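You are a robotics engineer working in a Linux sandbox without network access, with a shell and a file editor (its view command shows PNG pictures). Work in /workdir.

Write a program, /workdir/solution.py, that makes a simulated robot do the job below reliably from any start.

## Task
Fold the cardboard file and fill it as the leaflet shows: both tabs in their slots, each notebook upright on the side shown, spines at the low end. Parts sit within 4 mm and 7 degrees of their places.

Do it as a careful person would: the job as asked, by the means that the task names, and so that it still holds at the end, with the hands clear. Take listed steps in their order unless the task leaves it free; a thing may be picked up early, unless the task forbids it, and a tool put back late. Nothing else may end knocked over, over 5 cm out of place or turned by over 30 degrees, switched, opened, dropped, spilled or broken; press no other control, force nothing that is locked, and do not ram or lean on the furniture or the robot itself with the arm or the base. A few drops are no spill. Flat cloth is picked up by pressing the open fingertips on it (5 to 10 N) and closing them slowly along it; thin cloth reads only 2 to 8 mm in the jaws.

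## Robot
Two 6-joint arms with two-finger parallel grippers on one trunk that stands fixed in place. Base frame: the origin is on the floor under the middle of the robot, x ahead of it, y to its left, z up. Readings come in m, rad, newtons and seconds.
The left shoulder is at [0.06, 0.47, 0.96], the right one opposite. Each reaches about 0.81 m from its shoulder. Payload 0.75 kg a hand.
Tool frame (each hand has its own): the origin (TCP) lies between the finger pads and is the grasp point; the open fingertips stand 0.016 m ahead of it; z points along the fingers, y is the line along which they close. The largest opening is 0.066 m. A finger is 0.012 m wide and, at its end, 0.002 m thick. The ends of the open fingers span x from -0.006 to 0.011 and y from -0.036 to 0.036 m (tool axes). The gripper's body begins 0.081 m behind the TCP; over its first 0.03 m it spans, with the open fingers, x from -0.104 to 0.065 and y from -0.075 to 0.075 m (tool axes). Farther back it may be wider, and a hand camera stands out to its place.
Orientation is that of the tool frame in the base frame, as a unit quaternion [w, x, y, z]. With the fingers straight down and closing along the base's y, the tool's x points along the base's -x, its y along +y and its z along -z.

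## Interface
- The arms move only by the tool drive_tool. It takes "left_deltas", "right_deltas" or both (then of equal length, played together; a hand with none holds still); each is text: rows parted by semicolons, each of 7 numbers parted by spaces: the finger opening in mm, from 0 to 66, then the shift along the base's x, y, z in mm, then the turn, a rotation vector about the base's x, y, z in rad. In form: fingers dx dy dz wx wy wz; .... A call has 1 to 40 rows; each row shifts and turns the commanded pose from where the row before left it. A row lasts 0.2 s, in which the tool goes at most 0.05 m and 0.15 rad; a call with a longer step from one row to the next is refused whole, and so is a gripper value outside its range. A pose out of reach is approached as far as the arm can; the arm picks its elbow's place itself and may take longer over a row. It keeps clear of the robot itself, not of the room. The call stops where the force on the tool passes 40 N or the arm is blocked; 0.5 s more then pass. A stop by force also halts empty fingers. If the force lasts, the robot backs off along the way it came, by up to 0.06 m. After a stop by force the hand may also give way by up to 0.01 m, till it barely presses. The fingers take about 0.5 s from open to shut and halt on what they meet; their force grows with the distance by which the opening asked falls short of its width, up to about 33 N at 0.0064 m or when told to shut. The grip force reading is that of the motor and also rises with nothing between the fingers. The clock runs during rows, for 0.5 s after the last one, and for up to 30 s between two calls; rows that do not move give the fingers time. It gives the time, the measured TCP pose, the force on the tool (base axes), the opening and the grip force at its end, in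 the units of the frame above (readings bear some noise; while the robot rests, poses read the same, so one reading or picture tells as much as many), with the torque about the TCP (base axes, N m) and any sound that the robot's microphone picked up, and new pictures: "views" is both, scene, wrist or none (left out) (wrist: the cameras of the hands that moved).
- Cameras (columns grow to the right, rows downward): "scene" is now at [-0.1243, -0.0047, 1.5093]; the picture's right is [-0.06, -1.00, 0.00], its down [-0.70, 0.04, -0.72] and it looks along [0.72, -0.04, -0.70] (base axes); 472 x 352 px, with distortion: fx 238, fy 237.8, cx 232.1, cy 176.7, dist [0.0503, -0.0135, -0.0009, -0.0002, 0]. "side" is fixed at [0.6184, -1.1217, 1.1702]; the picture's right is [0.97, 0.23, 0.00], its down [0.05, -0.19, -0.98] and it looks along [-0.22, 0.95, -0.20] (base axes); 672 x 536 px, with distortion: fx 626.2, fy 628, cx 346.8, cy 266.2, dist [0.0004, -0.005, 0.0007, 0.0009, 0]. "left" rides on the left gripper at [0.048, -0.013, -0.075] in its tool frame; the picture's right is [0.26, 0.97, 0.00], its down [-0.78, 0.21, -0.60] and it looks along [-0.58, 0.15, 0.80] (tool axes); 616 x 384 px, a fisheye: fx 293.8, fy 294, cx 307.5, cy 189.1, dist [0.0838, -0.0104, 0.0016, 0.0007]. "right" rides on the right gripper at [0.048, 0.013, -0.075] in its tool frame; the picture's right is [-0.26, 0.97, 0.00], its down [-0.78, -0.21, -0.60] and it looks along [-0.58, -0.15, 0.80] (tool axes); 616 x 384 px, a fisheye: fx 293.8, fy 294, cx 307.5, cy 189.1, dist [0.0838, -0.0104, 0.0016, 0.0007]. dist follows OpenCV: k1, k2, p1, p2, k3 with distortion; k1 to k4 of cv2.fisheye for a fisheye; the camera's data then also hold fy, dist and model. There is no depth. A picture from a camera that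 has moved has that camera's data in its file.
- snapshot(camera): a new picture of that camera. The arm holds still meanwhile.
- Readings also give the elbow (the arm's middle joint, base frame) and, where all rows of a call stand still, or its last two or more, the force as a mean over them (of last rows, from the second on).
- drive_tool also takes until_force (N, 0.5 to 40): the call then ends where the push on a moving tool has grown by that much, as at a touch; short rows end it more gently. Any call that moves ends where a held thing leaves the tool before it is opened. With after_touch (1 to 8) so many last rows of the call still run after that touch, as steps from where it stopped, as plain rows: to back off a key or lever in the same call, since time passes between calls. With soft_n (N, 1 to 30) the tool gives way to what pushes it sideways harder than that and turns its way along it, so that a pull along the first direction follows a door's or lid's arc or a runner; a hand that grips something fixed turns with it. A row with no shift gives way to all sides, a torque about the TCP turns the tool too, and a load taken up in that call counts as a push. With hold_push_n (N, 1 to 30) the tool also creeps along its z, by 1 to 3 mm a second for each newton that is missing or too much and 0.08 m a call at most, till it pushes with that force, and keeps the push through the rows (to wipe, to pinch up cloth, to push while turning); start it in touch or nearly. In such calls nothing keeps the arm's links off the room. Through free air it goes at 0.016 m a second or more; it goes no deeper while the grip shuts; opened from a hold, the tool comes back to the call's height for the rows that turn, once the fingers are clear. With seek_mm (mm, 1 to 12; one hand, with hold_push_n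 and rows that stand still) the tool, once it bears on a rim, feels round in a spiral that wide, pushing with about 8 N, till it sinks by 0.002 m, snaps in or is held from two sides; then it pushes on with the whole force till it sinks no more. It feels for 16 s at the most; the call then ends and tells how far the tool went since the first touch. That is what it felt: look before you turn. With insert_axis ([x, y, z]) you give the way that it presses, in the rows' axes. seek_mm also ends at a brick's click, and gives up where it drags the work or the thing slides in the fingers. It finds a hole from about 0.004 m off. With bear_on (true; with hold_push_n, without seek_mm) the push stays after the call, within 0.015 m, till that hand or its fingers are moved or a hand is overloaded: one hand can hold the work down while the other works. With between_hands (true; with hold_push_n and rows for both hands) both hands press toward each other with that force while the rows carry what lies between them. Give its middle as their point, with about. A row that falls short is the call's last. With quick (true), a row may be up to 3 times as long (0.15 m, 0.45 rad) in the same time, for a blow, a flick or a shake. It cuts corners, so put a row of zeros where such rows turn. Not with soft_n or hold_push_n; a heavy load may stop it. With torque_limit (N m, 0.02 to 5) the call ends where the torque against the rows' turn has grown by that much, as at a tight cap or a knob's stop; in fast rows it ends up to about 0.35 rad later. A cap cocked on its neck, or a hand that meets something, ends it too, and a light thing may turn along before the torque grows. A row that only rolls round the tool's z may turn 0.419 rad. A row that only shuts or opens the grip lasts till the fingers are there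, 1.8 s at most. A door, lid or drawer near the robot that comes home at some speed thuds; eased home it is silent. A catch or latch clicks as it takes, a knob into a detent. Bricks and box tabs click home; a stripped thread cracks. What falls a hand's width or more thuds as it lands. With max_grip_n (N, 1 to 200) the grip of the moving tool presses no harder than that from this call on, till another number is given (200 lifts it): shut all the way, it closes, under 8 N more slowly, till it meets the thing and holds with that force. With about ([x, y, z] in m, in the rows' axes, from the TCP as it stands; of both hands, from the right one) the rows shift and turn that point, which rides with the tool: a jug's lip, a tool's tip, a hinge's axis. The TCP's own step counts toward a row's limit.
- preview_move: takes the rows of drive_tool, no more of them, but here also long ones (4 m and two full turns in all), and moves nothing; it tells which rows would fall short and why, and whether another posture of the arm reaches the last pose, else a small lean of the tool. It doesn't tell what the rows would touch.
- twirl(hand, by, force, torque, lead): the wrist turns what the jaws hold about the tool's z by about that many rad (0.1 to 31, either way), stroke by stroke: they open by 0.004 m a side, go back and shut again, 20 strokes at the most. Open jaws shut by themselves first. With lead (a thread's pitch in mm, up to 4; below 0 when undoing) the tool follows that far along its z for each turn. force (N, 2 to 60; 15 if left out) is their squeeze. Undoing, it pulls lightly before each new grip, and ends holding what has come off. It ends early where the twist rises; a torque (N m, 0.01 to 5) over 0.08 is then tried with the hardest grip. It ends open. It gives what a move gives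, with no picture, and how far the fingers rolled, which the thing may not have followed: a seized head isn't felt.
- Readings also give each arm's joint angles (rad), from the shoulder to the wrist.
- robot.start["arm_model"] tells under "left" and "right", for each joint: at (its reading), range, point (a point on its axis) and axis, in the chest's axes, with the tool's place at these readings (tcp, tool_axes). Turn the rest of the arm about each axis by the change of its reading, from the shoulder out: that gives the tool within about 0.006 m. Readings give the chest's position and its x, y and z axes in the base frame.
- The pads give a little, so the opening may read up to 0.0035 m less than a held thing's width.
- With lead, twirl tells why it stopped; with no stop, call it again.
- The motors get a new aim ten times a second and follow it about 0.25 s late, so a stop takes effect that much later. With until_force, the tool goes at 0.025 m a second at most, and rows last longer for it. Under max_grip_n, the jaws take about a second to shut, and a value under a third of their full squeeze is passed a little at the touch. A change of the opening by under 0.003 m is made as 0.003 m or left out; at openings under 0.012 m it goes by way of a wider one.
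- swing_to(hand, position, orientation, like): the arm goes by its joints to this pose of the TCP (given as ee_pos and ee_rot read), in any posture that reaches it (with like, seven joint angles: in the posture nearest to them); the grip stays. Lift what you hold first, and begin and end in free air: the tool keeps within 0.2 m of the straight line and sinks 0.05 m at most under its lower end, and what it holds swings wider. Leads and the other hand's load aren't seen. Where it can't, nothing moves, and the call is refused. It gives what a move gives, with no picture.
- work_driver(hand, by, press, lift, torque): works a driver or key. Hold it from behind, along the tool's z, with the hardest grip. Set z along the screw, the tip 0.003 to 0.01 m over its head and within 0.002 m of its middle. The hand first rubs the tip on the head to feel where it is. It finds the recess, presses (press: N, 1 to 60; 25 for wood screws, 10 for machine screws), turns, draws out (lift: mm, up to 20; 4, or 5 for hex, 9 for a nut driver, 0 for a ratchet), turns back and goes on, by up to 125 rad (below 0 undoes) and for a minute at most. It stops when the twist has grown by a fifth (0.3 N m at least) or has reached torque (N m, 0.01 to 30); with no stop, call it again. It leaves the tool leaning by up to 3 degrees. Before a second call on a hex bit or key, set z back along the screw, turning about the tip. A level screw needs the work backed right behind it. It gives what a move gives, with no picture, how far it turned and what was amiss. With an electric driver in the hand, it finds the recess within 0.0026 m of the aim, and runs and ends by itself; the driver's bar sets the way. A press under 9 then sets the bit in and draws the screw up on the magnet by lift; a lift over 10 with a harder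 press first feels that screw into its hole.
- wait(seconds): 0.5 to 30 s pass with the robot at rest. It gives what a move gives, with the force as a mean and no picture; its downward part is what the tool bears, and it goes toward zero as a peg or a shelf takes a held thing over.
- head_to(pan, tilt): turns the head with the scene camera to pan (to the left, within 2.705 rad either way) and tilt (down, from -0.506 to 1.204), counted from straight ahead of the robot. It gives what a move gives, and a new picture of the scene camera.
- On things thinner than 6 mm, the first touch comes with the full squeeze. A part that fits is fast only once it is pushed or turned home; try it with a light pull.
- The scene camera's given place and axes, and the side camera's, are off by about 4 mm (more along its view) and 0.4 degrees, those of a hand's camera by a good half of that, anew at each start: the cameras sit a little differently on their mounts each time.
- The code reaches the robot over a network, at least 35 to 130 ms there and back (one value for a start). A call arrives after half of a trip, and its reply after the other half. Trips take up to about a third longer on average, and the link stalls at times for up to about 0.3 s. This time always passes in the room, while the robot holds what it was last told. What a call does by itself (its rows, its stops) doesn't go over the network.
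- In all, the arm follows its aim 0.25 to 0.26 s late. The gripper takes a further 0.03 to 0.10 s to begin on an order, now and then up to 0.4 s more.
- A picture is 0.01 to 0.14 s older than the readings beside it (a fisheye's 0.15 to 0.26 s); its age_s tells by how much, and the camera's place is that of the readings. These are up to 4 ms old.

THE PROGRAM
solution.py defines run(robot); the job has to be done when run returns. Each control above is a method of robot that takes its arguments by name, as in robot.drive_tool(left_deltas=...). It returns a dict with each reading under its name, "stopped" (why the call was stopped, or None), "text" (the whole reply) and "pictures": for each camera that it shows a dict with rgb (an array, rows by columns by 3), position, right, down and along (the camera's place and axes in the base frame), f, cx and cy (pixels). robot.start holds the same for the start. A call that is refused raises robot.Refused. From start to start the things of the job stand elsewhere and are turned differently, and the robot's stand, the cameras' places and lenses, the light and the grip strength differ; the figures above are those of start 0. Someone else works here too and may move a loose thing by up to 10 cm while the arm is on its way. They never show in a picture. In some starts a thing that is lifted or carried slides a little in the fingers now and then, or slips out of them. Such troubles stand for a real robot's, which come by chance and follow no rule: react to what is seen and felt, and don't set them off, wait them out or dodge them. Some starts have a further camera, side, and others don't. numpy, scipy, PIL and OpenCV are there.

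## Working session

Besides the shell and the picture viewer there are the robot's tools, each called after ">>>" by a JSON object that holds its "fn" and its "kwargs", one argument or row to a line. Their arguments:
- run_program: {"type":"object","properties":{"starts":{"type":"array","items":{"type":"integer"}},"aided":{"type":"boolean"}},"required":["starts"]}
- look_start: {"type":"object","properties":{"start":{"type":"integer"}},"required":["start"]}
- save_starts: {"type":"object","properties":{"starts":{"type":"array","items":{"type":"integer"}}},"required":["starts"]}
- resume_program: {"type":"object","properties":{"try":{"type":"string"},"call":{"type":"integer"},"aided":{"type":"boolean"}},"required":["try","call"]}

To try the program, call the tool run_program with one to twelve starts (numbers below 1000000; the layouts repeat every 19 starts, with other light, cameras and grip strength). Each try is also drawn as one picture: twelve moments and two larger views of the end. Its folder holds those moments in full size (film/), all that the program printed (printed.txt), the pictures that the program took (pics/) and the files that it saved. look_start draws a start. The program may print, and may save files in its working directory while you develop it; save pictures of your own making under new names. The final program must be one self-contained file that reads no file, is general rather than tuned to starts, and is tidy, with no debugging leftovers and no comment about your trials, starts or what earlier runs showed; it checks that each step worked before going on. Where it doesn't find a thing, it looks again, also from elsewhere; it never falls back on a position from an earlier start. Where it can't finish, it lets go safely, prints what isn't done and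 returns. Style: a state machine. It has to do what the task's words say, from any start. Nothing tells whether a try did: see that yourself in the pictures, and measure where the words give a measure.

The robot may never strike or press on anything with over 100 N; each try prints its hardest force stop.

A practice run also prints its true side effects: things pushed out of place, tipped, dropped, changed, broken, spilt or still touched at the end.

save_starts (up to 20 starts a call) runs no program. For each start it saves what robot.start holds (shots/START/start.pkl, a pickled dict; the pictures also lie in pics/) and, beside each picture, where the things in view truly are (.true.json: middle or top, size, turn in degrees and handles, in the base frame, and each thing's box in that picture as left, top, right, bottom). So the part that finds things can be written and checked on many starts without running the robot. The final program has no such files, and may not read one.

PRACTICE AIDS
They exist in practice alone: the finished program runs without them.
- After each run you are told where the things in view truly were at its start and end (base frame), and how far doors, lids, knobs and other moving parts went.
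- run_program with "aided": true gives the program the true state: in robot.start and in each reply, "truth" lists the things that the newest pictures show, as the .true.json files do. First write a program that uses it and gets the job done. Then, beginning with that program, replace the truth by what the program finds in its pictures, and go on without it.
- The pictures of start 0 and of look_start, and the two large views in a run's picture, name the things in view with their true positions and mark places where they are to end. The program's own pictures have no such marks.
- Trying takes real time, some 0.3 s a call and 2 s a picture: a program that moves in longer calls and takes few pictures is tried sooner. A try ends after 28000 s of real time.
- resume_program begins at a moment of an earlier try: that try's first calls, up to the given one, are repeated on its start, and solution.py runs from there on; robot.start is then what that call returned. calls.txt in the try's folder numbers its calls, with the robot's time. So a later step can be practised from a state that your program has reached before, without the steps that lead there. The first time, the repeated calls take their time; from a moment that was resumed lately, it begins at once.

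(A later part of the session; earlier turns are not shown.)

```bash
cd /workdir; cat src/40_view.py src/50_room.py src/55_arm.py
```

```text
# ---------------------------------------------------------------- pictures

OPEN_FINGERS = [np.array([(0, 108), (224, 88), (230, 130), (128, 384), (0, 384)]),
                np.array([(376, 165), (396, 136), (505, 208), (616, 242), (616, 384), (406, 384)])]


def camera_place(picture):
    axes = np.array([picture['right'], picture['down'], picture['along']]).T
    return pose(axes, 1000 * np.array(picture['position']))


def free_of_fingers(side):
    mask = np.ones((384, 616), np.uint8)
    cv2.fillPoly(mask, OPEN_FINGERS, 0)
    return mask if side == 'left' else mask[:, ::-1]


class View:
    """A picture as maps of brightness and of warmth, with the place of its camera."""

    def __init__(self, picture, place, usable=None):
        self.lens, self.place, self.rgb = picture, place, picture['rgb']
        log = np.log(self.rgb.astype(np.float32) + 10)
        self.light = gaussian_filter(log.mean(2), 0.6)
        self.warmth = gaussian_filter(0.7 * log[..., 0] + 0.3 * log[..., 1] - log[..., 2], 0.8)
        self.usable = np.ones(self.light.shape, np.uint8) if usable is None else usable

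    @property
    def eye(self):
        return self.place[:3, 3]

    def moved_to(self, place):
        other = copy(self)
        other.place = place
        return other

    def project(self, points):
        return self.pixels((points - self.eye) @ self.place[:3, :3])

    def pixels(self, q):
        k, ahead = self.lens['dist'], np.maximum(q[..., 2], 1e-3)
        if self.lens['model'] == 'fisheye':
            r = np.maximum(np.hypot(q[..., 0], q[..., 1]), 1e-9)
            t = np.minimum(np.arctan2(r, q[..., 2]), 1.5)
            scale = t * np.polyval([k[3], k[2], k[1], k[0], 1], t * t) / r
            x, y = q[..., 0] * scale, q[..., 1] * scale
        else:
            a, b = np.clip(q[..., 0] / ahead, -2, 2), np.clip(q[..., 1] / ahead, -2, 2)
            r2 = a * a + b * b
            scale = np.polyval([k[4], k[1], k[0], 1], np.minimum(r2, 3))
            x = a * scale + 2 * k[2] * a * b + k[3] * (r2 + 2 * a * a)
            y = b * scale + k[2] * (r2 + 2 * b * b) + 2 * k[3] * a * b
        return np.stack([self.lens['f'] * x + self.lens['cx'], self.lens['fy'] * y + self.lens['cy']], -1)

    def shows(self, pixels):
        return self.read(self.usable, pixels, 0) > 0

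    @staticmethod
    def read(image, pixels, order=1):
        return map_coordinates(image, [pixels[..., 1], pixels[..., 0]], order=order)

    def pixel_size(self, points):
        return np.linalg.norm(points - self.eye, axis=-1) / self.lens['f']

    def profiles(self, edge, offsets):
        """The pixels on lines across the edge, at offsets of about so many pixels."""
        middle = self.project(edge.points)
        step = self.project(edge.points + edge.across * self.pixel_size(edge.points)[:, None]) - middle
        return middle[:, None] + offsets[:, None] * step[:, None]

    def contrast(self, image, edge, frames, width):
        """For each frame that may carry an outline, how much higher the image is inside it than outside."""
        inside, outside = (self.project(carry(frames, edge.points + k * width * edge.across)) for k in (-1, 1))
        drop = np.clip(self.read(image, inside) - self.read(image, outside), -0.3, 0.3)
        return (drop * self.shows(inside) * self.shows(outside)).sum(-1)

    def find_edges(self, image, edge, reach):
        """How many pixels farther out the image has each edge point, and which of them it has."""
        offsets = np.arange(-reach - 1, reach + 1.01, 0.25)
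        pixels = self.profiles(edge, offsets)
        line = self.read(image, pixels)
        drop = line[:, :-8] - line[:, 8:]
        drop = np.where(edge.outer[:, None], drop, abs(drop))
        best = drop.argmax(1)
        found = self.shows(pixels).all(1) & (drop.max(1) > 0.06) & (best > 0) & (best < drop.shape[1] - 1)
        return offsets[4:-4][best], found

    def camera_slopes(self, edge):
        """How many pixels each edge point seems to move for a twist of the camera."""
        axes = self.place[:3, :3]
        return -np.hstack([edge.across @ axes, turning(edge, axes.T, self.eye)]) / self.pixel_size(edge.points)[:, None]


def robust_step(slopes, misses, spread, scale, away=0):
    """The change that best explains the misses, of figures that are so far away from what was expected."""
    step = np.zeros(len(spread))
    for _ in range(6):
        weighted = slopes.T / (1 + ((misses - slopes @ step) / scale) ** 2)
        step = np.linalg.solve(weighted @ slopes + np.diag(spread ** -2.0), weighted @ misses - away / spread ** 2)
    return step

# ------------------------------------------------------------ room to move

TIP = shift(3.2, 0, 16)
FLIP = pose(rotation(np.pi * Z))
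PLATFORM = (shift(-100, 0, 700), np.array([275, 620, 130]))
# Balls round the gripper, from the fingertips: x, y, z and radius.
GRIPPER = np.array([(-3, -55, -111, 26), (-3, 55, -111, 26), (-3, 0, -111, 26), (-83, 0, -116, 30), (45, 0, -94, 22),
                    (-3, 0, -156, 40), (-3, 0, -216, 45), (0, 0, -61, 20)], float)


class Room:
    """What stands round the file, and where the table is bare."""

    CORNER, CELL = np.array([100, -600]), 10

    def __init__(self):
        self.things = {'platform': PLATFORM}
        self.bare = np.ones((90, 140), bool)
        self.books = {}

    def put(self, book, frame):
        self.books[book.name], self.things[book.name] = frame, standing(frame, book.size)

    def without(self, *names):
        other = copy(self)
        other.things = {name: box for name, box in self.things.items() if name not in names}
        return other

    def clearance(self, points):
        return np.min([box_distance(points, *box) for box in self.things.values()], 0)

    def holds(self, shape, spots, gap=14):
        """Whether the points of a shape fit at these spots: on bare table, and clear of everything."""
        points = carry(on_table(spots), shape)
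        cells = np.round((points[:, shape[:, 2] < 30, :2] - self.CORNER) / self.CELL).astype(int)
        cells = np.clip(cells, 0, np.array(self.bare.shape) - 1)
        return self.bare[cells[..., 0], cells[..., 1]].all(1) & (self.clearance(points).min(1) > gap)


class Reach:
    """An arm's kinematics with the errors of this robot: of its stand, its joints and its camera's mount."""

    SPREAD = np.array([10, 10, 5, 0.0055, 0.0055, 0.02] + [0.003] * 3 + [0.04] * 3 + [2.6] * 3 + [0.0026] * 3)

    def __init__(self, side, errors=np.zeros(18)):
        self.side, self.errors, self.offsets = side, errors, errors[6:12]
        self.stand = shift(*SHOULDER[side]) @ twist(errors[:6]) @ shift(*-SHOULDER[side])

    def tip(self, joints):
        return self.stand @ forward(self.side, joints + self.offsets) @ TIP

    def joints(self, tips):
        return solve(self.side, inverse(self.stand) @ tips @ inverse(TIP)) - self.offsets

    def gaps(self, tips, room):
        """How near the gripper and the forearm come to things and to the shoulder, and how near to the table."""
        balls = carry(tips, GRIPPER[:, :3])
        floor = (balls[..., 2] - TABLE - GRIPPER[:, 3]).min(-1)
        shoulder = np.linalg.norm(balls[..., :2] - SHOULDER[self.side][:2], axis=-1) - 90
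        shoulder += np.maximum(balls[..., 2] - 1000, 0)
        return (np.minimum(room.clearance(balls), shoulder) - GRIPPER[:, 3]).min(-1), floor

    def margins(self, paths, room, straightest=0.25):
        """How easily paths (n, poses, 4, 4) are followed, by flip and wrist posture; in rad, 20 mm count 0.3."""
        out = []
        for tips in (paths, paths @ FLIP):
            q = self.joints(tips)
            margin = np.minimum(0.1 + np.minimum(q - LOWEST, HIGHEST - q).min(-1), abs(q[..., 4] + self.offsets[4]))
            margin = np.minimum(margin, q[..., 2] - KINK - straightest).min(-1)
            margin[abs(np.diff(q, axis=-2)).max((-1, -2), initial=0) > 1] = -1
            fair = margin.max(0) > 0
            things, floor = self.gaps(tips[fair], room)
            margin[:, fair] = np.minimum(margin[:, fair], np.minimum(0.015 * things, 0.1 + 0.03 * floor).min(-1))
            out.append(margin)
        return np.array(out)


# ------------------------------------------------------------------ an arm

WIDE, FULL = 66, 200
# The joints are soft and stick. What each falls short of its aim, in rad:
SAG = np.array([0, 2.9, 2, 10, 8, 0]) * 1e-3        # per N m of the arm's weight
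GIVE = np.array([2.3, 2.9, 2, 10, 8, 0]) * 1e-3     # per N m of a push
STICK = np.array([3, 8, 9.5, 5, 6.5, 4.5]) * 1e-3   # against the way it turns
BIND = np.array([0, 1.2, 0, 0, 0, 0]) * 1e-3        # the same, per N m


def raised(side, joints, height=1200):
    """The same posture with the wrist high above everything."""
    wrist = chain(side, joints)[2][3] - SHOULDER[side]
    high = joints.copy()
    high[1:3] = bend(np.clip(np.hypot(*wrist[:2]), 250, 450), max(height - SHOULDER[side][2], min(wrist[2], 370)))
    pitch = joints[4] + np.cos(joints[3]) * (joints - high)[1:3].sum()
    high[4] = np.clip(pitch, LOWEST[4] + 0.15, HIGHEST[4] - 0.15)
    return high


class Arm:
    """Takes the fingertips to poses in the base frame, aiming ahead by what the joints fall short."""

    def __init__(self, robot, side):
        self.robot, self.side, self.reach, self.reply = robot, side, Reach(side), robot.start
        picture = robot.start['pictures'][side]
        self.mount = inverse(self.read_pose()) @ camera_place(picture)
        self.lens = View(picture, self.mount, free_of_fingers(side))
        self.opening, self.push = WIDE, np.zeros(3)
        self.settle()

    def read(self, name):
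        return self.reply[f'{self.side}_{name}']

    def read_pose(self):
        return pose(Rotation.from_quat(np.roll(self.read('ee_rot'), -1)).as_matrix(), 1000 * np.array(self.read('ee_pos')))

    @property
    def joints(self):
        q = np.delete(self.read('joint angles'), 2)
        slopes, miss = jacobian(self.side, q), (self.read_pose() - forward(self.side, q))[:3, 3]
        return q + np.linalg.solve(slopes.T @ slopes + 2e4 * np.eye(6), slopes.T @ miss)

    @property
    def tip(self):
        return self.reach.tip(self.joints)

    @property
    def width(self):
        return 1000 * self.read('opening')

    def camera(self, joints, errors=None):
        reach = self.reach if errors is None else Reach(self.side, errors)
        return reach.tip(joints) @ inverse(TIP) @ self.mount @ twist(reach.errors[12:])

    def settle(self):
        self.goal, self.way = self.joints, np.zeros(6)
        self.aim = forward(self.side, self.lead())

    def lead(self):
        weight = weight_torque(self.side, self.goal)
        push = jacobian(self.side, self.goal).T @ self.push / 1000
        pushed = 0.6 * np.clip(push / 3, -1, 1)
        way = pushed + (1 - abs(pushed)) * self.way
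        return self.goal - SAG * weight + GIVE * push + way * (STICK + BIND * abs(weight + push))

    def row(self, tip, opening):
        both = self.reach.joints(tip)
        joints = both[abs(both - self.goal).sum(1).argmin()]
        self.way = np.clip(self.way + (joints - self.goal) / 0.0015, -1, 1)
        self.goal, self.opening = joints, min(opening, WIDE)
        led = forward(self.side, self.lead())
        way, turn = led[:3, 3] - self.aim[:3, 3], turn_between(self.aim, led)
        part = 1 / max(1, np.linalg.norm(way) / 49, np.linalg.norm(turn) / 0.148)
        self.aim = pose(rotation(part * turn) @ self.aim[:3, :3], self.aim[:3, 3] + part * way)
        return '%.1f %.3f %.3f %.3f %.6f %.6f %.6f' % (self.opening, *part * way, *part * turn)

    def drive(self, rows, **options):
        self.reply = self.robot.drive_tool(**{f'{self.side}_deltas': '; '.join(rows)}, **options)
        if self.reply['stopped']:
            self.settle()
        return not self.reply['stopped']

    def move(self, *tips, opening=None, step=20, angle=0.1, **options):
        """Go through these poses; false if something is in the way."""
        plan, start = [], self.reach.tip(self.goal)
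        for tip, width in zip(tips, np.broadcast_to(self.opening if opening is None else opening, len(tips))):
            plan += [(between, width) for between in fill_in(start, [tip], step, angle)]
            start = tip
        while plan:
            if self.drive([self.row(*part) for part in plan[:40]], **options):
                plan = plan[40:]
            elif 'left the tool' in self.reply['text']:
                row = re.search(r'stopped in row (\d+)', self.reply['text'])
                plan = plan[int(row[1]) if row else 40:]
            else:
                return False
        return True

    def grip(self, opening, force=None):
        self.opening = min(opening, WIDE)
        self.drive([f'{self.opening:.1f} 0 0 0 0 0 0'], **({'max_grip_n': force} if force else {}))

    def press(self, newtons):
        """Lean on what is under the fingertips."""
        tip, before = self.reach.tip(self.goal), self.way
        torque = jacobian(self.side, self.goal).T @ (-newtons * Z) / 1000
        after = np.where(abs(GIVE * torque) > 0.001, np.sign(torque), before)
        rows = []
        for t in (0.25, 0.5, 0.75, 1):
            self.push, self.way = -t * newtons * Z, before + t * (after - before)
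            rows.append(self.row(tip, self.opening))
        self.drive(rows)

    def loosen(self):
        self.push = np.zeros(3)
        self.move(shift(z=5) @ self.reach.tip(self.goal), opening=self.width + 8)

    def pause(self, seconds):
        self.reply = self.robot.wait(seconds=seconds)

    def swing(self, joints, halvings=3):
        start = self.joints
        self.goal, self.way = joints, np.clip((joints - start) / 0.01, -1, 1)
        led = np.clip(self.lead(), LOWEST, HIGHEST)
        self.aim = forward(self.side, led)
        try:
            self.reply = self.robot.swing_to(
                hand=self.side, position=(self.aim[:3, 3] / 1000).tolist(), like=np.insert(led, 2, 0).tolist(),
                orientation=np.roll(Rotation.from_matrix(self.aim[:3, :3]).as_quat(), 1).tolist())
        except self.robot.Refused as refusal:
            self.settle()
            if not halvings:
                raise Trouble(f'the {self.side} arm may not swing there: {refusal}') from refusal
            self.swing((start + joints) / 2, halvings - 1)
            self.swing(joints, halvings - 1)
        if self.reply['stopped']:
            self.settle()
            raise Trouble(f'the {self.side} arm was stopped on its way')

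    def travel(self, joints, height=1200):
        """Go up, over and down to these joint angles."""
        for stop in (raised(self.side, self.goal, height), raised(self.side, joints, height)):
            if min(abs(stop - self.goal).max(), abs(stop - joints).max()) > 0.08:
                self.swing(stop)
        self.swing(joints)

    def park(self):
        lean, elbow = bend(300, 340)
        self.travel(np.array([0, lean, elbow, 0, np.pi - 0.4 - lean - elbow, 0]), 1300)

    def look(self):
        """A picture of the hand's camera; the fingers must be wide open."""
        self.pause(0.5)
        picture = self.robot.snapshot(camera=self.side)['pictures'][self.side]
        return View(picture, self.camera(self.joints), self.lens.usable)
```

```bash
cd /workdir; cat src/60_moves.py
```

```text
# ------------------------------------------------------------ folding moves
# A move is a script of fingertip poses in the file's frame: z along the fingers, y as they close.


class Script(list):
    """Actions of an arm; carried holds the frames that the whole file passes through meanwhile."""

    carried = (HERE,)

    def go(self, *poses, opening=None, step=20, angle=0.1):
        self.append(('move', poses, dict(opening=opening, step=step, angle=angle)))
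        return self

    def do(self, action, *args):
        self.append((action, args, {}))
        return self

    def path(self):
        poses = [p for action, args, _ in self if action == 'move' for p in args]
        return np.array(poses[:1] + fill_in(poses[0], poses[1:], 45, 0.25))


def hand(tip, along, closing):
    z = unit(along)
    y = unit(closing - z * (z @ closing))
    return pose(np.array([np.cross(y, z), y, z]).T, tip)


def back(tip, distance):
    return tip @ shift(z=-distance)


def up(tip, distance):
    return shift(z=distance) @ tip


def face_hold(point, heading):
    """The fingers lie on both faces of the flat card and point along a heading."""
    return hand((*point, CARD / 2), (*cs(heading), 0), Z)


def at_angle(state, name, hold):
    """Where a hold on a panel is, as a function of that panel's crease."""
    return lambda angle: panel_frame(name, altered(state, {name: angle})) @ hold


def sweep(where, start, end, n=5):
    return [where(angle) for angle in np.linspace(start, end, n)]


def hook_ear(state, s, press=20, grip=12):
    """One fingertip holds the side down while the other lifts the low ear by its edge."""
    crease = np.array([-EAR_X, 58 * s, 0])
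    anchor, ear = crease + (30, 0, CARD), EAR_TIP - EAR_X

    def jaws(angle, gap=0):
        edge = crease + (ear + gap) * np.array([-cs(angle)[0], 0, cs(angle)[1]])
        closing = unit(edge - anchor)
        return hand((anchor + edge) / 2, closing * closing[2] - Z, closing)

    script = Script().go(up(jaws(0), 70), opening=64).go(up(jaws(0, 6), 12)).go(jaws(0, 6), step=4)
    script.do('press', press).do('grip', 0, grip).go(*sweep(jaws, 0, 65)[1:], angle=0.05)
    return script.do('pause', 1.5).do('loosen').go(up(jaws(65), 70))


def scoop(state, name, edge, heading, slope, depth, nip):
    """Slide one finger under a panel's edge and shut on it while raising it to the hand's slope."""
    rest = state[SLOT[name]]
    slope = max(slope, rest)
    tip = at_angle(state, name, face_hold(edge, heading))(slope)
    along, normal = tip[:3, 2], tip[:3, 1]
    inward = unit(np.cross(panel_frame(name, state)[:3, :3] @ PANELS[name].axis, Z))
    inward *= np.sign(inward @ along)

    def rim(angle):
        return at_angle(state, name, shift(*edge))(angle)[:3, 3]

    def under(angle, opening):
        return pose(tip[:3, :3], rim(angle) + deep * along + opening / 2 * normal)

    deep = np.clip((rim(rest)[2] - 1.5 - 2 * normal[2]) / -along[2], 2, depth)
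    angles = np.linspace(rest, slope, 5)
    wedge = deep * np.tan(np.radians(slope - angles)) + CARD
    wide = np.clip(wedge[0] + 13, 24, 64)
    before = shift(*-(18 + deep * (along @ inward)) * inward) @ under(rest, wide)
    closing = np.linspace(wide, wedge[0], 4)[1:]
    script = Script().go(up(before, 60), opening=wide).go(before).go(under(rest, wide), step=8)
    script.go(*[under(rest, w) for w in closing], opening=closing, step=50).do('grip', 0, nip)
    script.go(*map(under, angles[1:], wedge[1:]), step=50).do('grip', 0, FULL)
    return script, face_hold(edge + deep * cs(heading), heading), slope


def let_go(script, tip, opening, distance):
    return script.do('grip', opening).go(back(tip, distance), up(back(tip, distance), 35))


def fold_ear(state, s, e, slope, skew):
    name, edge = ('ear', s, e), np.array([e * EAR_TIP, s * (105 if e == TALL else 62)])
    heading = 180 + skew * s if e == TALL else -skew * s
    script, hold, slope = scoop(state, name, edge, heading, slope, 20, 12)
    at = at_angle(state, name, hold)
    script.go(*sweep(at, slope, 136, 8)).do('pause', 1.5).go(*sweep(at, 136, 79))
    return let_go(script, at(79), 20, 45)


def start_side(state, s, skew, roll):
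    """Roll a flat side up by its low ear, so that a finger fits under it afterwards."""
    side, ear = ('side', s), ('ear', s, LOW)
    hold = face_hold((-101, 56 * s), -skew * s)

    def at(ear_angle, side_angle):
        return panel_frame(ear, altered(state, {ear: ear_angle, side: side_angle})) @ hold

    rest = at(state[SLOT[ear]], state[SLOT[side]])
    script = Script().go(back(rest, 70), opening=36).go(back(rest, 30)).go(rest, step=8).do('grip', 0, FULL)
    script.go(at(62, state[SLOT[side]] + 3), at(50, 12), at(38, 25), at(38, roll), angle=0.07)
    script.do('pause', 1.5).go(at(38, 0.6 * roll), at(55, 0.38 * roll), at(76, 0.35 * roll))
    return let_go(script, at(76, 0.35 * roll), 30, 50)


def fold_side(state, s, x, skew, slope):
    name = 'side', s
    script, hold, slope = scoop(state, name, np.array([x, s * side_top(x)]), (skew - 90) * s, slope, 36, 22)
    at = at_angle(state, name, hold)
    script.go(*sweep(at, slope, 102, 6)).do('pause', 1.5).go(*sweep(at, 102, 54))
    return let_go(script, at(54), 24, 60)


def take_side(state, s, x, skew):
    """Grip a raised side by its faces."""
    at = at_angle(state, ('side', s), face_hold((x, s * (side_top(x) - 25)), (skew - 90) * s))
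    rest = at(state[SLOT['side', s]])
    return Script().go(back(rest, 72), opening=36).go(rest, step=12).do('grip', 0, FULL), at, rest


def fold_outer_wall(state, e, s, x, skew, slide):
    """Stand the file on its end: the table folds the strip that lies on it."""
    script, at, rest = take_side(state, s, x, skew * e)
    t = np.linspace(0, 1, 7)
    script.carried = pose(origin=np.outer(t, -e * slide * X)) @ hinge((e * WALL_X[e][0], 0, 0), e * Y, 101 * t)
    tipped = script.carried @ at(80)
    script.go(*tipped).do('pause', 1.5).go(*tipped[::-1], rest)
    return script.do('grip', 36).go(back(rest, 72))


def strip_angles(state, e):
    return state[[SLOT[part, e] for part in ('outer', 'top', 'inner')]]


def along_strip(e, angles, distance):
    """How far out and how high a point of the inner wall is."""
    x = WALL_X[e]
    lengths = (x[1] - x[0], x[2] - x[1], distance)
    return np.array([x[0], CARD / 2]) + cs(np.cumsum(angles)) @ lengths


def over_end(e, point, pitch, across=True):
    """A hand in the middle plane; at a pitch of 90 it points down, at less it points inward."""
    along = np.array([-e * cs(pitch)[0], 0, -cs(pitch)[1]])
    return hand((e * point[0], 0, point[1]), along, Y if across else np.cross(Y, along))


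def curl_low_wall(state, pitch):
    """Pinch the inner wall by its edges and pull it over into the file, bending the strip's top."""
    rest = strip_angles(state, LOW)

    def at(angles, lean=118):
        return over_end(LOW, along_strip(LOW, angles, 40), lean)

    def curled(total):
        return at((92, 0.6 * (total - 92), 0.4 * (total - 92)))

    script = Script().go(back(at(rest, pitch), 70), opening=66).go(at(rest, pitch), step=8).do('grip', 0, 16)
    script.go(*[at(rest + t * ((92, 13, 13) - rest), pitch + t * (118 - pitch)) for t in np.linspace(0.2, 1, 5)])
    script.go(*sweep(curled, 140, 240, 6), step=10).do('pause', 1.5).do('grip', 66)
    return script.go(*sweep(curled, 215, 150, 3), up(back(curled(150), 40), 20))


def crease_tall_wall(state, skew):
    """Bend the inner wall against the rest of the strip."""
    name, heading = ('inner', TALL), 180 - skew
    end = WALL_X[TALL][3]
    edge = np.array([end, -20 * np.sign(skew)] if abs(skew) < 45 else [end - 25, -27 * np.sign(skew)])
    at = at_angle(state, name, face_hold(edge + 28 * cs(heading), heading))
    outer, top, rest = strip_angles(state, TALL)
    most = 140 - outer - top
    script = Script().go(back(at(rest), 73), opening=40).go(at(rest), step=12).do('grip', 0, FULL)
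    script.go(*sweep(at, rest, most, 7)).do('pause', 1.5).go(*sweep(at, most, 0.55 * most, 4))
    return script.do('grip', 30).go(back(at(0.55 * most), 68))


def curl_tall_wall(state, pitch):
    """Pinch the inner wall by its edges, turn it over, lead it down into the file and pull the top over."""
    rest, turn, lean = strip_angles(state, TALL), 78, 118

    def at(angles, pitch, inward=0):
        return over_end(TALL, along_strip(TALL, angles, 98) - (inward, 0), pitch)

    def hanging(total, pitch=lean):
        return at((94, 14, total - 108), pitch)

    bent = np.array([rest[0] + 0.38 * turn, 10, rest[1] + rest[2] + 0.62 * turn - 10])
    low = along_strip(TALL, (94, 65, 105), 98)
    script = Script().go(back(at(rest, pitch), 70), opening=66).go(at(rest, pitch), step=8).do('grip', 0, 28)
    script.go(*[at(rest + t * (bent - rest), pitch + t * turn, 8 * t) for t in (0.25, 0.5, 0.75, 1)])
    script.do('grip', 0, 12).go(hanging(195, pitch + turn), hanging(210, (pitch + turn + lean) / 2), step=15)
    script.go(hanging(225), hanging(238), hanging(250), step=11).do('grip', 0, 28).go(at((94, 18, 148), lean), step=5)
    script.go(over_end(TALL, low, lean), over_end(TALL, low - (0, 18), lean), step=3).do('pause', 1.5)
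    script.go(over_end(TALL, low, lean)).do('grip', 66)
    return script.go(*[over_end(TALL, low + way, lean) for way in ((-30, 15), (-70, 80), (-70, 170))])


def straddle(state, e, opening, pitch):
    """Put the open fingers over the curled strip and stand it up; also gives the upright hand's poses."""
    rest, drag, k = strip_angles(state, e), 15, (opening - 6) / 37

    def at(outer, pitch, deep, gap, drag=0):
        top = along_strip(e, (outer, 0, 0), WALL_X[e][1] - WALL_X[e][2]) - (drag, 0)
        return over_end(e, top + (CARD / 2 + gap - opening / 2) * cs(pitch - 90) - deep * cs(pitch), pitch, False)

    def upright(height, opening, inward=0, lean=0):
        return over_end(e, (WALL_X[e][0] + CARD / 2 - drag - inward - opening / 2, height), 90 + lean, False)

    touch = (opening - 6) * np.tan(np.radians(rest.sum() - 90 - pitch))
    deep = max(touch + 8, 15 * k)
    script = Script().go(at(rest[0], pitch, min(touch, 0) - 45, 7), opening=opening)
    script.go(at(rest[0], pitch, touch - 8, 7), step=12).go(at(rest[0], pitch, deep, 7), step=6)
    script.go(*[at(rest[0] + t * (92 - rest[0]), pitch + t * (90 - pitch), deep + t * (25 * k - deep),
                   7 - 7 * min(1, 3 * t), drag * t) for t in np.linspace(0, 1, 7)[1:]], step=10)
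    return script, upright


def latch_low_wall(state, pitch):
    """Close the fingers on the doubled wall step by step, so that the tab finds its slot."""
    script, upright = straddle(state, LOW, 42, pitch)
    script.go(upright(4, 42, 5), step=6)
    for opening in (33, 26, 22, 19, 16, 13, 10):
        script.go(upright(4, opening, 5), opening=opening, step=50)
    return script.do('grip', 0, FULL).do('grip', 40).go(upright(8, 40, -9), upright(90, 40, -9))


def latch_tall_wall(state, pitch):
    """Close the fingers lightly on the doubled wall, and push its top down with the palm."""
    script, upright = straddle(state, TALL, 62, pitch)

    def pushing(height):
        return upright(height, 10, -4, 4)

    script.carried = (HERE, shift(-60))
    script.go(upright(56, 62, 5), step=8).go(upright(51, 35, 3), upright(51, 16), opening=(35, 16), step=50)
    script.go(pushing(51)).do('grip', 0, 8).go(pushing(23), step=3).go(pushing(40))
    return script.do('grip', 0, FULL).do('grip', 40).go(upright(45, 40, -14), upright(150, 40, -14))


def stand_side(state, s, x, skew):
    """Bring a side upright, so that its ears slide into the doubled end walls."""
    script, at, _ = take_side(state, s, x, skew)
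    script.go(*sweep(at, state[SLOT['side', s]], 94), step=8).do('pause', 2).go(at(90))
    return script.do('grip', 24).go(back(at(90), 70))


def latched(state, e):
    outer, top, inner = strip_angles(state, e)
    return outer > 74 and outer + top + inner > 250


def slide_file(state, goal, lean):
    """Slide the file to a goal, given in its own frame: by its low wall, or else with the fingertips on its floor."""
    carried = blend(HERE, goal, np.linspace(0, 1, 7))
    if latched(state, LOW):
        middle = -WALL_X[LOW][0] + 3.4 - 40 * cs(state[SLOT['outer', LOW]])[0]
        tip = hand((middle, 0, 30), (0, cs(lean)[1], -cs(lean)[0]), X)
        script = Script().go(back(tip, 100), opening=40).go(tip, step=12).do('grip', 0, FULL)
        script.go(*carried @ tip, step=15, angle=0.08).do('grip', 40).go(back(goal @ tip, 100))
    else:
        tip = hand((0, 0, CARD), (0, cs(lean)[1], -cs(lean)[0]), X)
        script = Script().go(up(tip, 70), opening=WIDE).go(up(tip, 10)).go(tip, step=4).do('press', 9)
        script.go(*carried @ tip, step=12, angle=0.07).do('loosen').go(up(goal @ tip, 70))
    script.carried = carried
    return script


Fold = namedtuple('Fold', 'name done moves result')


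def above(name, angle):
    return lambda state: state[SLOT[name]] > angle


def moves(make, *choices):
    return lambda state: [make(state, *choice) for choice in choices]


def plan_folds():
    """The folds in their order: how to tell that one is done, the ways to do it, and what it leaves."""
    folds = []
    for s, word in ((FIRST, 'first'), (SECOND, 'second')):
        side, low, tall = ('side', s), ('ear', s, LOW), ('ear', s, TALL)
        folds += [
            Fold(f'lift the {word} low ear', above(low, 19), moves(hook_ear, (s,)), {low: 28}),
            Fold(f'crease the {word} low ear', above(low, 60),
                 moves(fold_ear, *[(s, LOW, *way) for way in ((48, 0), (52, 15), (52, -15))]), {low: 75}),
            Fold(f'lift the {word} side', above(side, 11),
                 moves(start_side, *[(s, skew, roll) for roll in (58, 46) for skew in (25, 10, 40)]), {side: 22}),
            Fold(f'crease the {word} tall ear', above(tall, 60),
                 moves(fold_ear, *[(s, TALL, slope, skew) for slope in (45, 55) for skew in (20, 0, -20, 40)]),
                 {tall: 76})]
    for s, word in ((FIRST, 'first'), (SECOND, 'second')):
        ways = [(s, x, skew, slope) for slope in (55, 65) for x, skew in ((45, 20), (70, 0), (45, 40), (70, -20))]
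        folds.append(Fold(f'fold the {word} side', above(('side', s), 40), moves(fold_side, *ways), {('side', s): 50}))
    for e, word, holds in ((TALL, 'tall', ((66, 55), (66, 65))), (LOW, 'low', ((0, 20), (70, 45)))):
        ways = [(e, s, *hold, slide) for slide in (0, 110, 220) for hold in holds for s in (FIRST, SECOND)]
        folds.append(Fold(f'raise the {word} wall', above(('outer', e), 30), moves(fold_outer_wall, *ways),
                          {('outer', e): 45}))
    folds += [
        Fold('curl the low wall', lambda state: strip_angles(state, LOW).sum() > 115,
             moves(curl_low_wall, (50,), (60,)), {('outer', LOW): 51, ('top', LOW): 84}),
        Fold('latch the low wall', lambda state: latched(state, LOW), moves(latch_low_wall, (55,), (65,)),
             {('outer', LOW): 85, ('top', LOW): 88, ('inner', LOW): 91}),
        Fold('crease the tall wall', above(('inner', TALL), 30),
             moves(crease_tall_wall, (50,), (-50,), (30,), (-30,), (70,), (-70,)), {('inner', TALL): 45}),
        Fold('curl the tall wall', lambda state: strip_angles(state, TALL).sum() > 155,
             moves(curl_tall_wall, (70,), (62,), (80,)), {('outer', TALL): 48, ('top', TALL): 48, ('inner', TALL): 92}),
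        Fold('latch the tall wall', lambda state: latched(state, TALL), moves(latch_tall_wall, (60,), (70,), (80,)),
             {('outer', TALL): 84, ('top', TALL): 83, ('inner', TALL): 97})]
    for s, word in ((FIRST, 'first'), (SECOND, 'second')):
        ways = [(s, x, skew) for x in (30, 60) for skew in (0, 25, -25, 45, -45)]
        folds.append(Fold(f'stand the {word} side', above(('side', s), 85), moves(stand_side, *ways), {('side', s): 90}))
    return folds


FOLDS = plan_folds()
```

```bash
cd /workdir; cat src/57_cal.py src/65_books.py src/70_plan.py
```

```text
# ------------------------------------------- choosing views, and calibration

# The outline of an open finger as the hand's camera sees it, in the tool frame.
FINGER = np.array([(11.32, 45.51, -4), (8.36, 33.11, 16), (-1.85, 33.03, 16), (-10.19, 35.26, -8)])


def viewpoints(arm, room, things, distances, chance, count):
    """Joint angles from which the hand's camera looks down on some points, the hand well clear of them."""
    n = 6000
    axes = (rotation(chance.uniform(-0.9, 0.9, (n, 3)) * (1, 1, 0)) @ rotation(np.pi * Y)
            @ rotation(chance.uniform(-np.pi, np.pi, (n, 1)) * Z))
    rays = axes @ arm.mount[:3, :3] @ unit((0, -0.2, 1))
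    tips = pose(axes, things.mean(0) - rays * chance.uniform(*distances, (n, 1)) - axes @ arm.mount[:3, 3]) @ TIP
    tips = tips[(rays[:, 2] < -0.72) & (arm.reach.gaps(tips, room)[1] > 90)]
    balls = carry(tips, np.vstack([GRIPPER[:, :3], np.zeros(3)]))
    tips = tips[np.linalg.norm(balls[:, :, None] - things, axis=-1).min((1, 2)) > 90]
    margins = arm.reach.margins(tips[:, None], room)[0]
    joints = arm.reach.joints(tips)[margins.argmax(0), np.arange(len(tips))]
    joints = joints[margins.max(0) > 0.3][:count]
    if not len(joints):
        raise Trouble(f'the {arm.side} hand finds no place to look from')
    return joints


def most_telling(candidates, slopes, count):
    """The few candidates whose measurements together tell most; slopes are per usual error of each figure."""
    told = np.array([each_one.T @ each_one for each_one in map(slopes, candidates)])
    known, chosen = np.eye(told.shape[-1]), []
    for _ in range(min(count, len(candidates))):
        gain = np.linalg.slogdet(known + told)[1]
        gain[chosen] = -np.inf
        chosen.append(gain.argmax())
        known = known + told[chosen[-1]]
    return sorted(candidates[chosen], key=lambda joints: joints[3] + joints[5])


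def finger_outline(eye):
    points, across = [], []
    for corners in (FINGER, FINGER * (1, -1, 1)):
        for a, b in zip(corners, corners[1:]):
            out = unit(np.cross(b - a, a - eye))
            points.extend(a + np.linspace(0.15, 0.85, 8)[:, None] * (b - a))
            across.extend([out * np.sign(out @ (a - corners.mean(0)))] * 8)
    return Contour(np.array(points), np.array(across), None, np.ones(len(points), bool))


def place_camera(view, image, outline, guesses, width, spread):
    """Correct a view's place by a known outline. Gives that measurement's weights, or None if it failed."""
    edge = outline(view.eye)
    sparse = Contour(edge.points[::3], edge.across[::3], None, None) if len(edge.points) > 100 else edge
    view.place = inverse(guesses[view.contrast(gaussian_filter(image, 1.3), sparse, guesses, width).argmax()]) @ view.place
    for reach in (10, 6, 4, 3, 3):
        edge = outline(view.eye)
        misses, found = view.find_edges(image, edge, reach)
        slopes = view.camera_slopes(edge)[found]
        view.place = view.place @ twist(robust_step(slopes, misses[found], spread, max(0.5, reach / 6)))
    good = abs(misses[found]) < 1
    if good.sum() < max(20, 0.6 * view.shows(view.project(edge.points)).sum()):
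        return None
    doubt = np.linalg.inv(slopes[good].T @ slopes[good] / 3 + 1e-9 * np.eye(6)) + np.diag([0.3] * 3 + [0.001] * 3) ** 2
    return np.linalg.cholesky(np.linalg.inv(doubt)).T


def error_slopes(place_with, errors):
    """How a camera twists for the usual amount of each of the arm's errors."""
    back_here = inverse(place_with(errors))
    return 100 * np.array([untwist(back_here @ place_with(errors + step)) for step in np.diag(Reach.SPREAD / 100)]).T


def fit_errors(sights):
    """The arm's errors from sights (place as a function of them, place seen, weights), and each sight's misfit."""
    usual = np.zeros(len(Reach.SPREAD))
    for _ in range(4):
        errors = usual * Reach.SPREAD
        slopes = np.vstack([weights @ error_slopes(place_with, errors) for place_with, _, weights in sights])
        misses = np.array([weights @ untwist(inverse(place_with(errors)) @ seen) for place_with, seen, weights in sights])
        usual += np.linalg.solve(slopes.T @ slopes + np.eye(len(usual)), slopes.T @ misses.ravel() - usual)
    return usual * Reach.SPREAD, np.linalg.norm(misses, axis=1)


def calibrate(arm, room, state, chance, count, distances):
    """Find an arm's errors by looking at the flat blank from many sides, and at its own fingers."""
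    def slopes(joints):
        view = arm.lens.moved_to(arm.camera(joints))
        edge = contour(state, view.eye)
        shown = view.shows(view.project(edge.points))
        per_error = error_slopes(partial(arm.camera, joints), arm.reach.errors)
        return view.camera_slopes(edge)[shown] @ per_error * max(0, shown.mean() - 0.35)

    steps, middle = grid(np.arange(-45, 46, 5), np.arange(-45, 46, 5), np.arange(-7.5, 8, 1.5)), on_table(state[:3])
    guesses = on_table(state[:3] + steps) @ inverse(middle)
    candidates = viewpoints(arm, room, carry(middle, shape_of(state)), distances, chance, 150)
    sights, lights = [], []
    for joints in most_telling(candidates, slopes, count):
        arm.travel(joints)
        view = arm.look()
        lights.append(view.light)
        weights = place_camera(view, view.light + 1.5 * view.warmth, partial(contour, state), guesses, 5,
                               np.array([10] * 3 + [0.03] * 3))
        if weights is not None:
            sights.append((partial(arm.camera, arm.joints), view.place, weights))
    own = View(arm.lens.lens, arm.mount)
    weights = place_camera(own, -np.mean(lights, 0), finger_outline, pose(origin=grid(*[np.arange(-8, 9)] * 3)), 1,
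                           np.array([3] * 3 + [0.001] * 3))
    if weights is not None:
        sights.append((lambda errors: arm.mount @ twist(errors[12:]), own.place, weights))
    while len(sights) >= max(5, count - 2):
        errors, misfits = fit_errors(sights)
        if misfits.max() < 5:
            arm.reach = Reach(arm.side, errors)
            return
        del sights[misfits.argmax()]
    raise Trouble(f'the views of the {arm.side} hand do not agree')

# ---------------------------------------------------------- the notebooks
# A notebook's frame: the origin under its middle, x from the spine to the fore-edge.

# Where it ends in the file; how deep it is gripped; how far to the second side of its place it comes in; and
# the gates it may come through: so far behind its place and so high.
Book = namedtuple('Book', 'name size place depth aside gates')
BOOKS = (Book('orange', np.array([150, 22, 185]), shift(0, -14, CARD), 30, 7, ((0, 138),)),
         Book('green', np.array([155, 24, 210]), shift(0, 14, CARD), 21, 12, ((0, 203), (185, 138))))
RACK_FLOOR, RACK = 10, np.array([164, 124, 70])
# Where along its top the fingertips hold it, and how far they lean.
BOOK_GRIPS = ((0, 0), (3, 15), (5, 30), (-5, 45), (-20, 60), (-25, 75), (-30, 88))


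def ways_to_load(book):
    return [(grip, gate, draw) for grip in BOOK_GRIPS for gate in book.gates for draw in (0, 70)]


def standing(frame, size):
    return frame @ shift(z=size[2] / 2), size / 2


def outline_of(size):
    return grid(np.linspace(-0.5, 0.5, 7), (-0.5, 0.5), (0, 1)) * size


def book_hold(book, x, lean):
    depth = book.depth if lean < 70 else book.depth - 5
    return hand((x, 0, book.size[2] - depth), (cs(lean)[1], 0, -cs(lean)[0]), Y)


def book_route(book, frame, places, gate, draw):
    """A notebook's frames on the way to each place: 4 to lift it, drawing it back; 6 across; 3 to lower it."""
    out = frame @ np.array([HERE, shift(z=8), shift(-draw, 0, 72), shift(-1.5 * draw, 0, 138)])
    start, height = spot_of(out[-1]), out[-1, 2, 3] - TABLE
    way = spot_of(places @ shift(-gate[0], book.aside)) - start
    way[:, 2] = (way[:, 2] + 180) % 360 - 180
    t = np.linspace(1 / 6, 1, 6)[:, None]
    across = on_table(start + way[:, None] * t) @ pose(origin=Z * (height + np.minimum(2 * t, 1) * (gate[1] - height)))
    down = places[:, None] @ np.array([shift(0, book.aside, 135), shift(z=70), HERE])
    return np.concatenate([np.broadcast_to(out, (len(places), 4, 4, 4)), across, down], 1)

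# ---------------------------------------------------------------- planning

SPOTS = grid(np.arange(260, 620, 20), np.arange(-140, 480, 20), np.arange(-180, 180, 10))
EASY, BARELY = 0.22, 0.08


class Planner:
    """Tells how easily a step is done with the file at some spot, and where to take the file if it is not."""

    def __init__(self, room, left, right):
        self.room, self.left, self.right = room, left, right

    def script_ease(self, arm, script, shape, spots):
        ease = arm.reach.margins(on_table(spots)[:, None] @ script.path(), self.room).max((0, 1))
        if len(script.carried) > 1:
            swept = carry(np.array(script.carried[1:]), shape).reshape(-1, 3)
            fair = np.flatnonzero(ease > 0)
            ease[fair[self.room.clearance(carry(on_table(spots[fair]), swept)).min(1) < 6]] = 0
        return ease

    def book_margins(self, book, way, spots):
        grip, gate, draw = way
        earlier = BOOKS[:[other.name for other in BOOKS].index(book.name)]
        room, files = self.room.without(book.name, *[other.name for other in earlier]), on_table(spots)
        routes = book_route(book, room.books[book.name], files @ book.place, gate, draw)
        gaps = [room.clearance(carry(routes[:, 3:10], outline_of(book.size)))]
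        for other in earlier:
            in_file = carry(inverse(files)[:, None] @ routes[:, 3:10], outline_of(book.size))
            gaps.append(box_distance(in_file, *standing(other.place, other.size)))
        margins = self.right.reach.margins(routes @ book_hold(book, *grip), room, straightest=0.05)
        return margins * (np.min(gaps, (0, 2, 3)) > 12)

    def ease(self, step, state, spots):
        """The ease of each way to do a step, at each spot."""
        if isinstance(step, Book):
            return np.array([self.book_margins(step, way, spots).max((0, 1)) for way in ways_to_load(step)])
        shape = shape_of(state)
        return np.array([self.script_ease(self.left, script, shape, spots) for script in step.moves(state)])

    def best_ease(self, step, state, spots):
        """The ease of the best way at each spot; the file stays at one spot for both notebooks."""
        ease = np.full(len(spots), 0.4)
        for part in BOOKS if isinstance(step, Book) else [step]:
            fair = ease > 0
            ways = self.ease(part, state, spots[fair])
            ease[fair] = np.minimum(ease[fair], (np.minimum(ways, 0.4) - 0.003 * np.arange(len(ways))[:, None]).max(0))
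        return ease

    def rank_spots(self, steps, state, spots):
        """A merit for each spot: it must suit the first step, and is the better the more of the next it suits."""
        merit, left = np.zeros(len(spots)), np.arange(len(spots))
        for i, step in enumerate(steps):
            ease = self.best_ease(step, state, spots[left])
            merit[left] += np.where(ease > BARELY / 2, ease + (ease > EASY), 0) * 0.5 ** i
            left = left[ease > BARELY / 2]
            left = left[np.argsort(-merit[left])[:1500]]
            if not len(left):
                break
            if isinstance(step, Fold):
                state = altered(state, step.result)
        return merit

    def slide(self, state, spot):
        """The arm and the script that take the file to a spot, or None."""
        here, shape = on_table(state[:3]), shape_of(state)
        scripts = [slide_file(state, inverse(here) @ on_table(spot), lean) for lean in (0, 12, -12)]
        if self.room.holds(shape, spot_of(here @ scripts[0].carried[2:]), gap=4).all():
            for arm in (self.left, self.right):
                for script in scripts:
                    if arm.reach.margins((here @ script.path())[None], self.room).max() > 0.15:
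                        return arm, script
        return None

    def relocation(self, steps, state):
        """The best slide that makes the next steps easier, or else one that leads toward it; None to stay."""
        spots = np.vstack([state[:3], SPOTS[self.room.holds(shape_of(state), SPOTS)]])
        merit = self.rank_spots(steps, state, spots)
        worth = merit - 2e-4 * spot_distance(spots, state[:3])
        better = np.flatnonzero(worth > worth[0] + 0.04)
        better = better[np.argsort(-worth[better])]
        if not len(better):
            return None
        nearer = np.argsort(spot_distance(spots, spots[better[0]]))
        nearer = nearer[:np.flatnonzero(nearer == 0)[0]]
        for i in (*better[:20], *better[20:620:6], *nearer[:1200:8]):
            found = self.slide(state, spots[i])
            if found:
                return found
        return None


def spot_distance(spots, spot):
    way = spots - spot
    return np.hypot(np.hypot(way[..., 0], way[..., 1]), 2 * ((way[..., 2] + 180) % 360 - 180))
```

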